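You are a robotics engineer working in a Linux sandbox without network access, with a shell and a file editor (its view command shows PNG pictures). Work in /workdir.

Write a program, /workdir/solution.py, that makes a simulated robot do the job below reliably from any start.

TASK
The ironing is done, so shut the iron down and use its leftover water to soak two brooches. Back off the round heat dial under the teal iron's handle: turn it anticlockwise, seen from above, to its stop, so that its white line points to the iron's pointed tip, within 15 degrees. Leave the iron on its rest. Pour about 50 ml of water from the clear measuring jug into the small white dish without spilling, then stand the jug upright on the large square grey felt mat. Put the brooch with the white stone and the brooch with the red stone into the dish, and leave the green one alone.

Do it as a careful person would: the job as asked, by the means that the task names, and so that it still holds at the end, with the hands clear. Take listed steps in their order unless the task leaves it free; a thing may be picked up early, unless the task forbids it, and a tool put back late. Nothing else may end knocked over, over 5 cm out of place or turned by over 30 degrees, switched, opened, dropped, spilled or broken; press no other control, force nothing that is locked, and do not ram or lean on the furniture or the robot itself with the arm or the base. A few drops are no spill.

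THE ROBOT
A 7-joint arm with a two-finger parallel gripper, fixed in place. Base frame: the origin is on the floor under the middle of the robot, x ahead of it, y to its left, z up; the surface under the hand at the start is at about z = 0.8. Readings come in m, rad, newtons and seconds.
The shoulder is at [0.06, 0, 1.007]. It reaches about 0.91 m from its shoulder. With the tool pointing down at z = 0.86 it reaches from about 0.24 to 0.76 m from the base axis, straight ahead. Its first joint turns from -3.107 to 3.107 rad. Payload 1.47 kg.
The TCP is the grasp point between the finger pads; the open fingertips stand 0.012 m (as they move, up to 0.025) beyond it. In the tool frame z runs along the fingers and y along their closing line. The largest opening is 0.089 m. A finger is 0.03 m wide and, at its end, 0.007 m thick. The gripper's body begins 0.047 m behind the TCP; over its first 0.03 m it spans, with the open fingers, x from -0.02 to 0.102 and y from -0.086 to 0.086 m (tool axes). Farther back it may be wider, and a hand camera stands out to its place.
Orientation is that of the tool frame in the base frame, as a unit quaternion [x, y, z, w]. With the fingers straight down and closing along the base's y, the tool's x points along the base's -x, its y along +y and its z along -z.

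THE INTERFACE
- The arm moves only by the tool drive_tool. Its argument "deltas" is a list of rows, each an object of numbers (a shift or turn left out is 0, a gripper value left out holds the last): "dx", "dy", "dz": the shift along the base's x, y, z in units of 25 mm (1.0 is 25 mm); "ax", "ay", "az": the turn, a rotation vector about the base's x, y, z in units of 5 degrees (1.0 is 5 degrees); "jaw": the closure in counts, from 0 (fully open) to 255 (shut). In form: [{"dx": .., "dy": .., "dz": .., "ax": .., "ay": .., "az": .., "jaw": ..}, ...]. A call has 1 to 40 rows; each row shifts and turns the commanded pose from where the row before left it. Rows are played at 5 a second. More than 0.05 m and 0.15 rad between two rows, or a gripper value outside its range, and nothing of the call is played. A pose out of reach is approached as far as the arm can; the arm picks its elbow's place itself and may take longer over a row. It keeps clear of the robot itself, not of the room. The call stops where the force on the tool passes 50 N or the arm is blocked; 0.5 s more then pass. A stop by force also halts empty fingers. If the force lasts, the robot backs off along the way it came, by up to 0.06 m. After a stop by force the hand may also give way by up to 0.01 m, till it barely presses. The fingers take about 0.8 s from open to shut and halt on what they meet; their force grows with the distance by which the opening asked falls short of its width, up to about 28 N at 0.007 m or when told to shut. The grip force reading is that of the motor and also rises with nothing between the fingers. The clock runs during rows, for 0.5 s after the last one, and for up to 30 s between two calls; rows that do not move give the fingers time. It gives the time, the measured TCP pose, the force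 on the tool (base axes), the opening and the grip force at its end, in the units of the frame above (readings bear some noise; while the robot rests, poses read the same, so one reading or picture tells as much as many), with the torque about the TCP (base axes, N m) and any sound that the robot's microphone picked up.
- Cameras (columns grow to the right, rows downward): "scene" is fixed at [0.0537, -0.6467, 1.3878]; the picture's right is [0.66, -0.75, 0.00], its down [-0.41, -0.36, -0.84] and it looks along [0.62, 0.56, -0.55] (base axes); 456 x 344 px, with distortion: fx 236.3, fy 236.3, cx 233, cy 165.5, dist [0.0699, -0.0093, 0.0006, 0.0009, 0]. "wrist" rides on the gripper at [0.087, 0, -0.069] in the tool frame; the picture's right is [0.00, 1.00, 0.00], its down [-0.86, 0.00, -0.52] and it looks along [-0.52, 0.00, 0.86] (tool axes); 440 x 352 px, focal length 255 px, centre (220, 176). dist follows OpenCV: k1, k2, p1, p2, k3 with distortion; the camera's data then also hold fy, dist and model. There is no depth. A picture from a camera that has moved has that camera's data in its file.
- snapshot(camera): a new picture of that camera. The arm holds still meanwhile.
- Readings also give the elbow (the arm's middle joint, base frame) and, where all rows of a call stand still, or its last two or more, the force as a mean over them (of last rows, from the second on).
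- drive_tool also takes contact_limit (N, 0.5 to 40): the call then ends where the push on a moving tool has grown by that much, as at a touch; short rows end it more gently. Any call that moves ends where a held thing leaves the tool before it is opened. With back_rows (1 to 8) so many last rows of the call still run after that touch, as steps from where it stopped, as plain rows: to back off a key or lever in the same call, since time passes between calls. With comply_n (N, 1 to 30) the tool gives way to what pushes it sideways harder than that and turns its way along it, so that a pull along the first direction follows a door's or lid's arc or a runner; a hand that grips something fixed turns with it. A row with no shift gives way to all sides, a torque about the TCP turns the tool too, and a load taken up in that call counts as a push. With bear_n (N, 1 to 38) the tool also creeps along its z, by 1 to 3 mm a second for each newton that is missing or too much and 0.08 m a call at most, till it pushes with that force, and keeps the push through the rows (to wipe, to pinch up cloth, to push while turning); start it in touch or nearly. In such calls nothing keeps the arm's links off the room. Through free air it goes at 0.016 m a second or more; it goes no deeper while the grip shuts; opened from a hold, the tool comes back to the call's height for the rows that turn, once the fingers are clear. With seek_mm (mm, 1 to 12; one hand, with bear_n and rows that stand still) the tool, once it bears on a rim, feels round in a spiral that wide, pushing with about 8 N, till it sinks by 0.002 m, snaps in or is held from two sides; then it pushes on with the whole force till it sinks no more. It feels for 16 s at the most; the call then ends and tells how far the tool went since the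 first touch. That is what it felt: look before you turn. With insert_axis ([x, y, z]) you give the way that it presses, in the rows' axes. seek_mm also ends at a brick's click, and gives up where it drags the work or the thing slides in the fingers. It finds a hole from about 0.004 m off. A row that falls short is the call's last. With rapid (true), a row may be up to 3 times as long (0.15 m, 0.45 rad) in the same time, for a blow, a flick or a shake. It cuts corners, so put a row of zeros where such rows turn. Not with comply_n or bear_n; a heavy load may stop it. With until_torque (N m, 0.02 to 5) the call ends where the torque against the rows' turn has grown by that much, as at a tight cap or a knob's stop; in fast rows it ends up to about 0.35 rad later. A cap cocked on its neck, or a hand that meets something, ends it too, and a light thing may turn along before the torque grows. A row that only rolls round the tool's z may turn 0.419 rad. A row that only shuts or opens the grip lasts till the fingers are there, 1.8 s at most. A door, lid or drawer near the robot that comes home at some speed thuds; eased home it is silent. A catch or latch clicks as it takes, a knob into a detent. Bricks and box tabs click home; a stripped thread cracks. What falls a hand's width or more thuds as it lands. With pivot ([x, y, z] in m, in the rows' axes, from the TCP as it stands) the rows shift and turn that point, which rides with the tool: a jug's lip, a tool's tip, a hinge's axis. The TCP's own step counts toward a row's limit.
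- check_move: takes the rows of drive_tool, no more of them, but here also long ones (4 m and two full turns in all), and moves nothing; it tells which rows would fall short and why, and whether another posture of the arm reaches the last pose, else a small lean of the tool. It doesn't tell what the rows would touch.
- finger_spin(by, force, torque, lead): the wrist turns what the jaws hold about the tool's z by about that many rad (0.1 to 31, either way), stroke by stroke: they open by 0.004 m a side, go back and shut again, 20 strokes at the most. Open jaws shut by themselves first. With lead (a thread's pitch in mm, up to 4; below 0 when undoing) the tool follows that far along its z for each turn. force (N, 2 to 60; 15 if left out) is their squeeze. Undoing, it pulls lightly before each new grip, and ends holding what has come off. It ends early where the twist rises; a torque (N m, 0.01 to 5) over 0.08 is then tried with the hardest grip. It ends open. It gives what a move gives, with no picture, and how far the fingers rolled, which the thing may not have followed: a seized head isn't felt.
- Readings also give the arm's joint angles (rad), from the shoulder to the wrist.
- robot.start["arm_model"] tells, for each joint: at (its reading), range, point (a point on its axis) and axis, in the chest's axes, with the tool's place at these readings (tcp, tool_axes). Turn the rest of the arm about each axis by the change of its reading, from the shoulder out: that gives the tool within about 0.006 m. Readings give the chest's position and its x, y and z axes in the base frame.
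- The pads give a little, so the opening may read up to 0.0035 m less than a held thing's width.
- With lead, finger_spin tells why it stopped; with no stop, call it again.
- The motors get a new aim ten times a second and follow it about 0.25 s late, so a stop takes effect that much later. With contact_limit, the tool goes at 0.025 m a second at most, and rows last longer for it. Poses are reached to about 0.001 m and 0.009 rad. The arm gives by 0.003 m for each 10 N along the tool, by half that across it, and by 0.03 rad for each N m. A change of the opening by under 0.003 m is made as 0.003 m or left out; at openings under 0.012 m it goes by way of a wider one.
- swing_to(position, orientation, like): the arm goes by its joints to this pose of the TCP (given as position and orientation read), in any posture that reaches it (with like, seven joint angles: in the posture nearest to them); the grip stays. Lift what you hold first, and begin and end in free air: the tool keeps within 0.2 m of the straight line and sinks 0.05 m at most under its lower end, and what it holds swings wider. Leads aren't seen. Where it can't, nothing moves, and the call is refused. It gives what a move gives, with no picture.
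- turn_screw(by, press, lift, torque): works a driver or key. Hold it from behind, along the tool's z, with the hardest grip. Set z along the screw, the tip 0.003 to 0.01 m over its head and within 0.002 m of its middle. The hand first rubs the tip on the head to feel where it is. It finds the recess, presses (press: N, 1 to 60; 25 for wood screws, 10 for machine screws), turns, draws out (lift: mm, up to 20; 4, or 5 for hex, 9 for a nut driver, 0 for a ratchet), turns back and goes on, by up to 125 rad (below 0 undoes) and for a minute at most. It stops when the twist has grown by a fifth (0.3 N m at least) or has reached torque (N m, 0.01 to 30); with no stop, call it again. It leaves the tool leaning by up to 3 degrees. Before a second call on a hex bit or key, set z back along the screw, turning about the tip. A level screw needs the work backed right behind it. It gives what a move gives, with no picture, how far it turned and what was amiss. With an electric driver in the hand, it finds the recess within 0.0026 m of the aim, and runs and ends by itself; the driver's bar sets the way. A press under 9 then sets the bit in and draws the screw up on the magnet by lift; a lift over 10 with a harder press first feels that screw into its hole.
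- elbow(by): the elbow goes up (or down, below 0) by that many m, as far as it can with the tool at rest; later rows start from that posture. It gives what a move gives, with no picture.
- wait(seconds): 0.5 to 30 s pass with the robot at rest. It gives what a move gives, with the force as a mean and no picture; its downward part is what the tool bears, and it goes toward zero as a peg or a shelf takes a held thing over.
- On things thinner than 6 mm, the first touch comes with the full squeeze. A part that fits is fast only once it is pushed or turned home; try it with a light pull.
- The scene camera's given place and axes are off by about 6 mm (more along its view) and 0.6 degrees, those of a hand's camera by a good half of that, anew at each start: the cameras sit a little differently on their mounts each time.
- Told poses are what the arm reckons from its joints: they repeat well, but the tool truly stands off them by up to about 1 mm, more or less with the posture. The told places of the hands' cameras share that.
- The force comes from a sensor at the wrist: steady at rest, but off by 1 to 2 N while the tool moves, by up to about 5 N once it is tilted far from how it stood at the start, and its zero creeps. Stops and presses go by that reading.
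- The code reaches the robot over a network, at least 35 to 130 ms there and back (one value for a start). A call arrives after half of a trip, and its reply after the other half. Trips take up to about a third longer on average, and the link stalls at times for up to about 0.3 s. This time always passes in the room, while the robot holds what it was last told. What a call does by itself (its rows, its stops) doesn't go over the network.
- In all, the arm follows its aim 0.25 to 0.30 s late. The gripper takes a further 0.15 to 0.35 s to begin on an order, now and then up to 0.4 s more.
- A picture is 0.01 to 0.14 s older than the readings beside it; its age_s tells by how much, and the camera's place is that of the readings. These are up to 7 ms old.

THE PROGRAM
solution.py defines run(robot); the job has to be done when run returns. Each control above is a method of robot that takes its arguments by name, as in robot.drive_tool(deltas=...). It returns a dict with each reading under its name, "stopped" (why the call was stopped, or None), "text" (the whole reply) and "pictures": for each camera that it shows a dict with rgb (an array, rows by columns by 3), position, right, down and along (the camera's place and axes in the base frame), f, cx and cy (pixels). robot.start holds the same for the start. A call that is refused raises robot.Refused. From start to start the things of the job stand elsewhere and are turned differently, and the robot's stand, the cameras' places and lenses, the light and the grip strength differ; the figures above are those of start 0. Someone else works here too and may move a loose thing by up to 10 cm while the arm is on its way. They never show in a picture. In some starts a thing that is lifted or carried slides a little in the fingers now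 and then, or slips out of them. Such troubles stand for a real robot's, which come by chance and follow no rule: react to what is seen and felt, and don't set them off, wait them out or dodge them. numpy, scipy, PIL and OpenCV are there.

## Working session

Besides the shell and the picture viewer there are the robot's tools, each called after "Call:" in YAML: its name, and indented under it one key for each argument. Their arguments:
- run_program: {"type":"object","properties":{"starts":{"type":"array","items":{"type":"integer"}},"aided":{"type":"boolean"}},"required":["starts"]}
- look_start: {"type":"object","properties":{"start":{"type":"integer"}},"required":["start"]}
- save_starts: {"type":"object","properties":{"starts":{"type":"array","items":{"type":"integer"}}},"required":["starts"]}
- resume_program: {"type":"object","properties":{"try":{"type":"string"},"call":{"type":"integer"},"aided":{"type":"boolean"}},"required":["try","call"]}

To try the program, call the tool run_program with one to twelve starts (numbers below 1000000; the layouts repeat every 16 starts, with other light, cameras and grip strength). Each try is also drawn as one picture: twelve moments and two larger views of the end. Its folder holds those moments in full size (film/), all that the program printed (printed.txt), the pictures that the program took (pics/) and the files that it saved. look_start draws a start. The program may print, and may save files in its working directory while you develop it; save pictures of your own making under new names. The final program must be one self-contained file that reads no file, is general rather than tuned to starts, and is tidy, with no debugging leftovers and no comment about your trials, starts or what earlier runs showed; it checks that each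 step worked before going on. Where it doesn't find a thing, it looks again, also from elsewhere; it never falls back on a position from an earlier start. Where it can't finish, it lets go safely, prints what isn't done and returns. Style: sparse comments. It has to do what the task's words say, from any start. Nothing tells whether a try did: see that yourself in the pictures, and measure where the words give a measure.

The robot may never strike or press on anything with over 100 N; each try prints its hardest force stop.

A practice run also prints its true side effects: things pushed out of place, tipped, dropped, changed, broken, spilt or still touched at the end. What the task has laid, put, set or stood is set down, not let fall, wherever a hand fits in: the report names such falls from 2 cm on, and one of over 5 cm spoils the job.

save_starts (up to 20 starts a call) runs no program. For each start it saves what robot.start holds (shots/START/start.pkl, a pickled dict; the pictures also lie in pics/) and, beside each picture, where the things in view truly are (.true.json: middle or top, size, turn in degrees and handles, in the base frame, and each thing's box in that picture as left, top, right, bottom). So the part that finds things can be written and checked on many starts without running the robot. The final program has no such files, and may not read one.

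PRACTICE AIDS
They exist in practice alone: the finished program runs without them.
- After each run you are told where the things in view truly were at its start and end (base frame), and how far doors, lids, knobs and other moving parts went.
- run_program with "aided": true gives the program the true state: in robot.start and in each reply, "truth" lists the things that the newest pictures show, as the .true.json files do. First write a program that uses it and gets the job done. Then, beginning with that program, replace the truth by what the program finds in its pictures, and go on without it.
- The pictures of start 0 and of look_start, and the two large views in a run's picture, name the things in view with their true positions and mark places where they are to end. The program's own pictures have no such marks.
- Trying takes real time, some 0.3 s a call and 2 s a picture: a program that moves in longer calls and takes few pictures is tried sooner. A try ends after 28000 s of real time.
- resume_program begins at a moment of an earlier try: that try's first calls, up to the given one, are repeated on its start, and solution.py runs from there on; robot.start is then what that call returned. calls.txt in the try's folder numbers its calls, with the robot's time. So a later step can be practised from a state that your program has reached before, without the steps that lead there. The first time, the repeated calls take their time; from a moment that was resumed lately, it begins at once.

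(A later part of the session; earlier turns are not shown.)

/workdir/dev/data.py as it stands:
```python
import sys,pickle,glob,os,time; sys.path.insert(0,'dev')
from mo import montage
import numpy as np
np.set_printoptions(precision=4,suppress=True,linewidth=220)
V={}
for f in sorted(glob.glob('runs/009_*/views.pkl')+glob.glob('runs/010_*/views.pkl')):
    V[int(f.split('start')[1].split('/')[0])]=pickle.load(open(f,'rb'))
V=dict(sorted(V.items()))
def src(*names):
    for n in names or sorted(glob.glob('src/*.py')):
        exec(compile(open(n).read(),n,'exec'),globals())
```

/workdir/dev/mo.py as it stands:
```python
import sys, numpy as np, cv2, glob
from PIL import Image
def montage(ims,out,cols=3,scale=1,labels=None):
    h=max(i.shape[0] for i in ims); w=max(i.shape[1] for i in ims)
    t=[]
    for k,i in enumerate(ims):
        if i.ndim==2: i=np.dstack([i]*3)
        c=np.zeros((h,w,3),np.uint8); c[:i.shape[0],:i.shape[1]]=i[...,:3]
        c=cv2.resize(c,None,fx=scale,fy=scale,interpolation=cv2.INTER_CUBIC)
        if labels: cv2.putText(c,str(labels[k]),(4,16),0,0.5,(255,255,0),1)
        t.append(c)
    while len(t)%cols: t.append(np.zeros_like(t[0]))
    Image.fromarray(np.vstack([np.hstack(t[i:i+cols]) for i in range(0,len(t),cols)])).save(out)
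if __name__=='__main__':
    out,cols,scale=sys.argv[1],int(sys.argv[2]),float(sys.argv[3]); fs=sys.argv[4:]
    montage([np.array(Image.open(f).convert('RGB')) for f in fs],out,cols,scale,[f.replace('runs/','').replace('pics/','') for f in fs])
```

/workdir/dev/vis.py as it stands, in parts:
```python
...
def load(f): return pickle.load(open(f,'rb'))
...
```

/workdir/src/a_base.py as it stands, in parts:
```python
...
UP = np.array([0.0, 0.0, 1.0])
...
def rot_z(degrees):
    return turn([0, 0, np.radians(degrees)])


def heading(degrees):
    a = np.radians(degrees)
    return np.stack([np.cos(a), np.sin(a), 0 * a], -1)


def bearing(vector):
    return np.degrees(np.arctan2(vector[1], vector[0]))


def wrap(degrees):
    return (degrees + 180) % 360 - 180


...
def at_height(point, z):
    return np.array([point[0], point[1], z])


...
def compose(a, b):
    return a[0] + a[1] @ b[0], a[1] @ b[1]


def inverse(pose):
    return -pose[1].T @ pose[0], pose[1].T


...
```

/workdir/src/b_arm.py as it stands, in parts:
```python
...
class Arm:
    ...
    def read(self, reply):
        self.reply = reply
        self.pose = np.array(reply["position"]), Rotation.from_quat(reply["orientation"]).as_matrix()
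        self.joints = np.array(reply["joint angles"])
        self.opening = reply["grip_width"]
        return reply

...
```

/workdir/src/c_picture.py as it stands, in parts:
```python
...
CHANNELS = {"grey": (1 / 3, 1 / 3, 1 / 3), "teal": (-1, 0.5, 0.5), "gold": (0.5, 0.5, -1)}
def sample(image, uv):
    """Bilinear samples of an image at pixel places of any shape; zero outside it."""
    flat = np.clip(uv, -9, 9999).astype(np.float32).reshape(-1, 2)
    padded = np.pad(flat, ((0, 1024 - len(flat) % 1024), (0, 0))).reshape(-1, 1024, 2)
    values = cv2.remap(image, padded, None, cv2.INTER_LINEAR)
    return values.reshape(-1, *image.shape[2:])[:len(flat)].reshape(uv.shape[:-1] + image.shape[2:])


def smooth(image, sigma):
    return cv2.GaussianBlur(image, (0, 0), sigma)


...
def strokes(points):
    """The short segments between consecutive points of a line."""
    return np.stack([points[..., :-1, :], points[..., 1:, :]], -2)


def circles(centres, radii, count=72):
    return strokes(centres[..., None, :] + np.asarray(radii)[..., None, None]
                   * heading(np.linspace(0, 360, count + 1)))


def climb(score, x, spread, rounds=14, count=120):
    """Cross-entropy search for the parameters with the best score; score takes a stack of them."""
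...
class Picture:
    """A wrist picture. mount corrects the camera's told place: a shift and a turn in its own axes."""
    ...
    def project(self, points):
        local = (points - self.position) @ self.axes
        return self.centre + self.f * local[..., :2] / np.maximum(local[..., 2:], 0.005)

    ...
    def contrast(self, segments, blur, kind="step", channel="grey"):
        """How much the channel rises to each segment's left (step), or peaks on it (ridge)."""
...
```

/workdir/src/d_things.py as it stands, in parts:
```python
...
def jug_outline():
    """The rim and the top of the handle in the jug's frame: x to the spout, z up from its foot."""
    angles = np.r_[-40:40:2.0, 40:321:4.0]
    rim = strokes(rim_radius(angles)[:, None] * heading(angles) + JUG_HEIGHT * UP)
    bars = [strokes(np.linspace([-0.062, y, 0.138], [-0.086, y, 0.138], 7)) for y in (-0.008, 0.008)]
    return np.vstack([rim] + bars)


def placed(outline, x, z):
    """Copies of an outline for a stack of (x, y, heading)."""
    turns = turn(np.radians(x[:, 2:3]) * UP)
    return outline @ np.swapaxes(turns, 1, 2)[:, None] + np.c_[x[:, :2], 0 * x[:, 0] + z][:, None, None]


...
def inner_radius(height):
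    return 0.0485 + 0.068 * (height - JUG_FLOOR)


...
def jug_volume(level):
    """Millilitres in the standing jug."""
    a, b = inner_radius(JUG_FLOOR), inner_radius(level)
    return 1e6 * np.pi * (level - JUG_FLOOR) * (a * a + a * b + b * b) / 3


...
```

View /workdir/out/a.png

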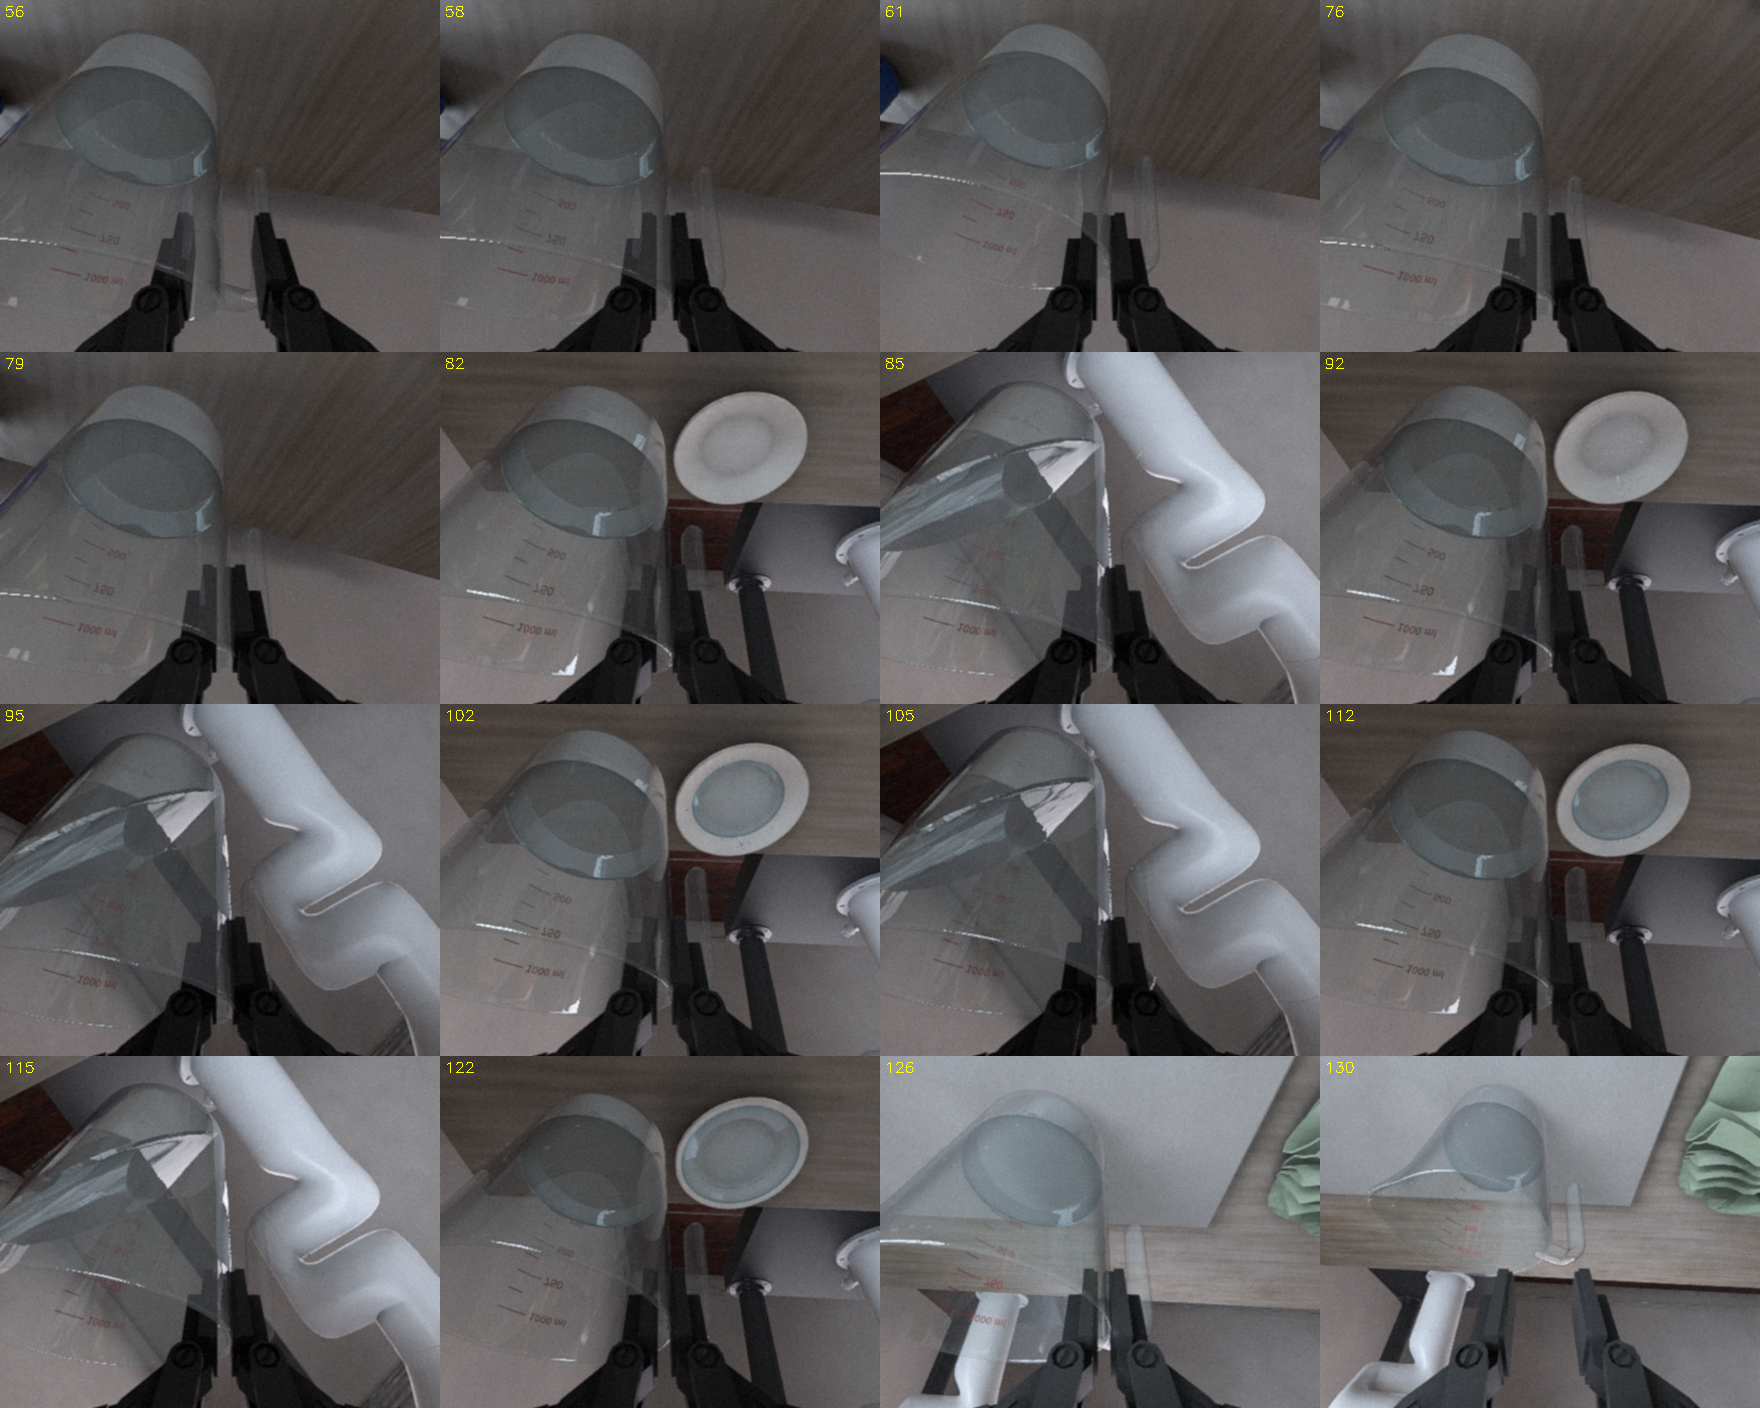

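```bash
cd /workdir; cat > dev/m2.py <<'E'
exec(open('dev/data.py').read()); src()
ims=[];lab=[];ims2=[];lab2=[]
for s in (1,3,4,8,9):
    L=pickle.load(open(f'runs/015_start{s}/looks.pkl','rb'))
    S=[l for l in L if 'scene' in l['pics']]
    for l in (S[0],S[-1]):
        d=l['pics']['scene']; R=np.stack([d['right'],d['down'],d['along']],1); x=(l['dish']-d['position'])@R
        u=(np.array([d['cx'],d['cy']])+d['f']*x[:2]/x[2]).astype(int)
        im=np.pad(d['rgb'],((80,80),(80,80),(0,0)))[u[1]+80-60:u[1]+80+30,u[0]+80-55:u[0]+80+55]
        ims.append(im); lab.append(f"{s} {l['n']}")
    H=[l for l in L if 'wrist' in l['pics'] and l['hold'] is not None and l['opening']<0.01]
    if s!=9:
        for l in (H[0],H[1],H[2],H[-1]): ims2.append(l['pics']['wrist']['rgb']); lab2.append(f"{s} {l['n']}")
montage(ims,'out/a.png',4,4,lab); montage(ims2,'out/b.png',4,1,lab2)
E
python3 dev/m2.py
```

```text
(no output)
```

View /workdir/out/a.png

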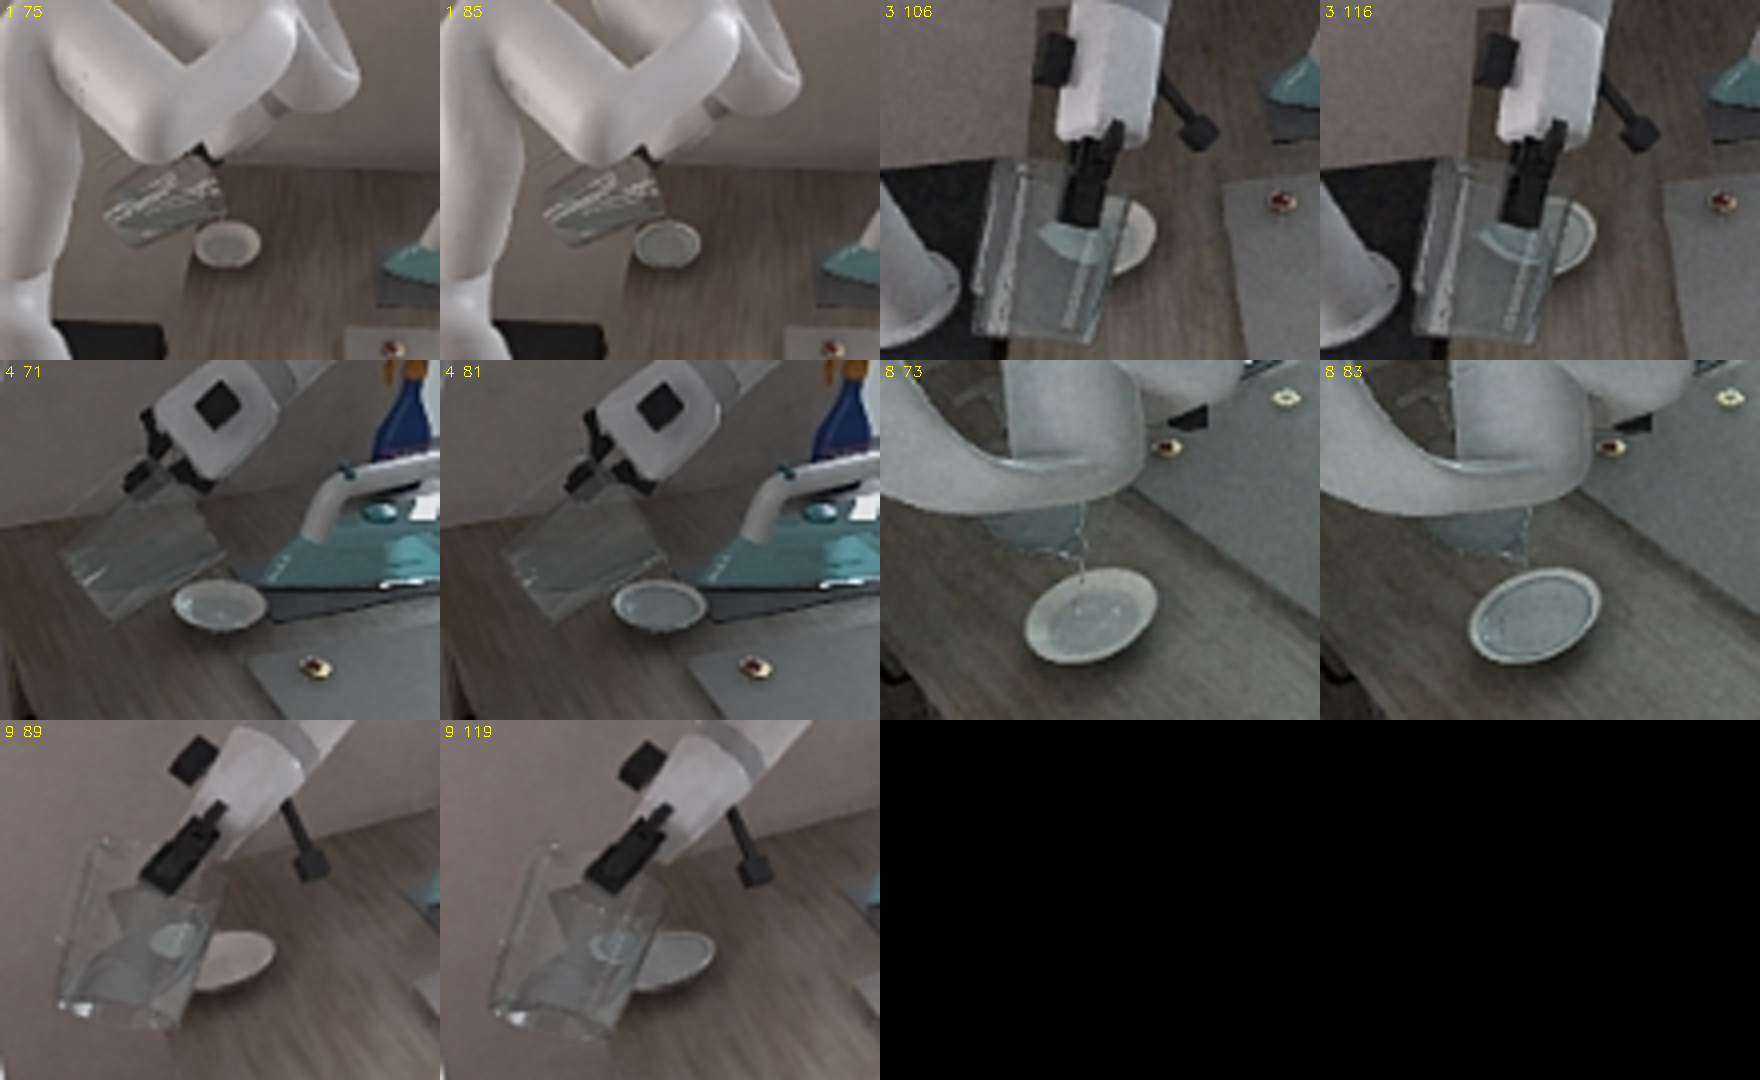

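View /workdir/out/b.png

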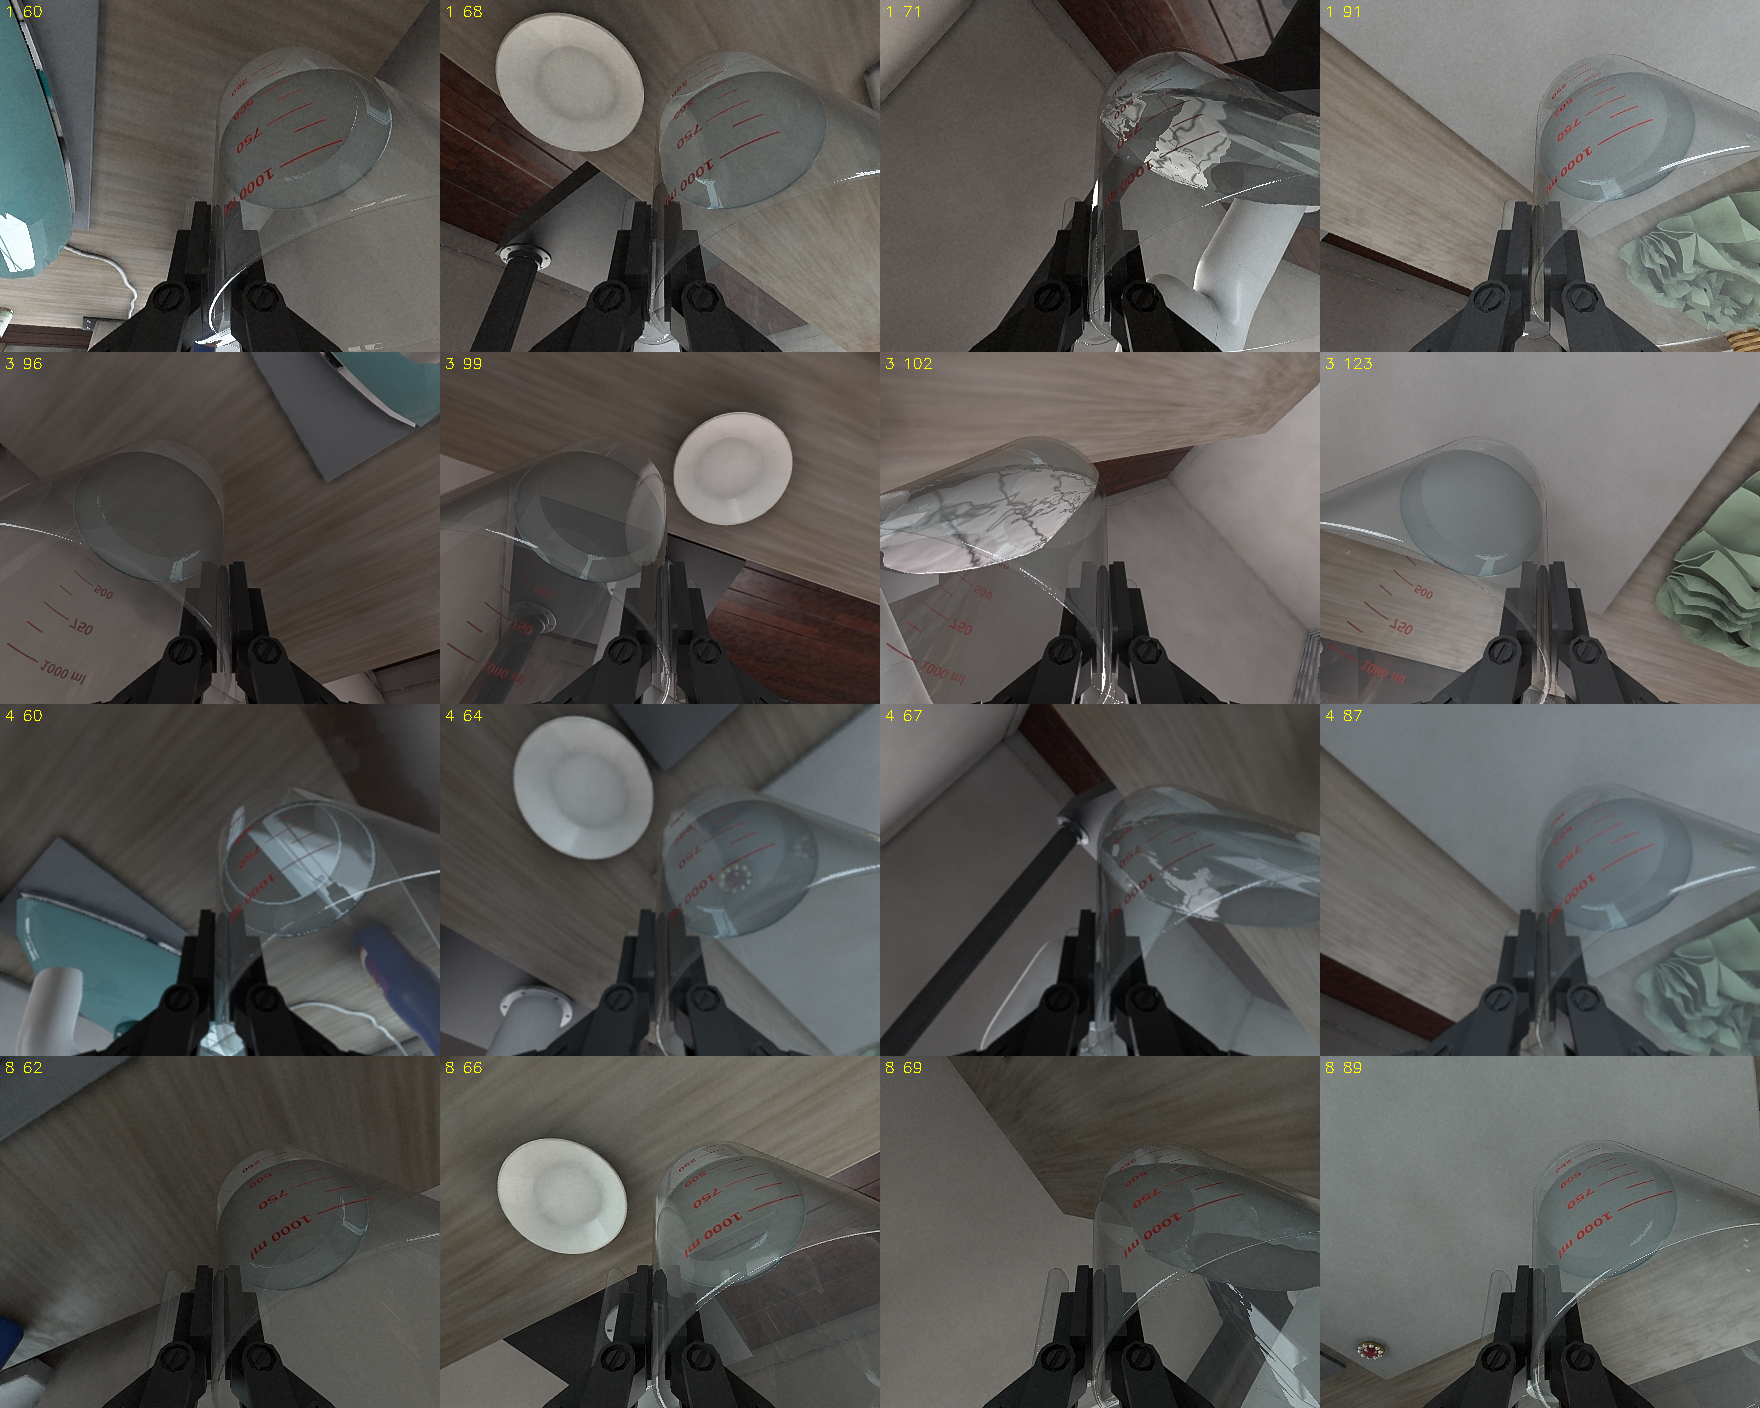

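```bash
cd /workdir; cat > dev/m3.py <<'E'
exec(open('dev/data.py').read()); src()
CHANNELS['red']=(1,-0.6,-0.4)
def loadrun(r):
    L=pickle.load(open(f'runs/{r}/looks.pkl','rb')); return [l for l in L if 'wrist' in l['pics']]
P=lambda l: Picture(l['pics']['wrist'],l['mount'],l['opening'])
def tj(l): return next(t for t in l['truth'] if t['name']=='measuring jug')
az=np.arange(55,130,0.2); zs=np.arange(0.135,0.01,-0.0002)
def wall(az,z): return (inner_radius(z)+0.003)[...,None]*heading(az)+z[...,None]*UP
def redness(p):
    r=(p.rgb@np.float32([1,-.6,-.4]))/(smooth(p.rgb.mean(2),2)+15)
    d=smooth(r,0.8)-smooth(r,4)
    return d/np.median(np.abs(d))*p.free
lv=np.arange(0.01,0.14,0.0001); TZ=np.interp(np.arange(1,9)*125,jug_volume(lv),lv)
ticks=np.vstack([strokes(wall(np.linspace(70,88 if k%2 else 80,13 if k%2 else 7),np.full(13 if k%2 else 7,z))) for k,z in enumerate(TZ)])
if __name__=='__main__':
  print(TZ)
  ims=[]
  for s in (1,3,4,8,9):
    L=loadrun(f'015_start{s}'); i=[k for k,l in enumerate(L) if l['hold'] is not None and l['opening']<0.01][0]
    for l in (L[i-2],L[i-1]):
        p=P(l); foot,ax=compose(l['pose'],inverse(L[i]['hold'])); yaw=bearing(ax[:,0])
        def sc(x,b=1.2):
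            f=np.c_[x[:,:2],0*x[:,0]+0.8]
            return p.contrast(placed(ticks,x,0.8),b,'ridge','red').mean(1)+p.contrast(placed(jug_outline(),x,0.8),b,'ridge').mean(1)*2+0.5*np.max([p.contrast(circles(f+h*UP,np.full(len(x),inner_radius(h)+.0005)),b,channel='teal').mean(1) for h in [{1:.0545,3:.047,4:.054,8:.0475,9:.0495}[s]]],0)
        x=climb(lambda x:sc(x,3.0),[*foot[:2],yaw],[.002,.002,2])[0]; x,f=climb(sc,x,[.0007,.0007,1])
        t=tj(l); tf=np.array(t['centre'][:2])-0.0148*heading(t['yaw'])[:2]
        print(s,l['n'],np.round((x[:2]-foot[:2])*1e3,1),round(x[2]-yaw,1),round(f,2),'vs truth',np.round((x[:2]-tf)*1e3,1),round(wrap(x[2]-t['yaw']-180),1))
        pts=at_height(x,0.8)+wall(*np.broadcast_arrays(az,zs[:,None]))@rot_z(x[2]).T
        ims.append(np.clip(100+8*sample(redness(p),p.project(pts)),0,255).astype(np.uint8))
  montage(ims,'out/a.png',5,0.9)
E
python3 dev/m3.py
```

```text
[0.0225 0.0383 0.0535 0.0681 0.0822 0.0957 0.1089 0.1216]
1 55 [2.4 1.4] -1.9 2.62 vs truth [ 0.3 -0.7] -1.9
1 57 [ 1.4 -1.2] 0.7 2.0 vs truth [-0.2  0. ] -1.2
3 91 [1.4 1.2] 1.2 1.74 vs truth [ 2.  -0.2] 0.8
3 93 [ 1.2 -2.3] -1.9 1.79 vs truth [2.6 0.6] -0.2
4 55 [-0.3  0.3] 13.5 2.16 vs truth [0.2 0.7] 13.3
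4 57 [-2.7 -1.3] 11.3 2.16 vs truth [-0.3 -0.9] 9.9
8 57 [-1.5  2.4] -2.7 2.42 vs truth [-2.6  0.9] -0.4
8 59 [2.3 0.5] -4.8 2.41 vs truth [-0.3 -0.4] -2.5
9 56 [0.8 0.6] -0.0 1.31 vs truth [ 0.5 -2. ] -0.6
9 58 [-4.6 -0.5] -1.2 1.29 vs truth [-0.6 -2.2] -2.8
```

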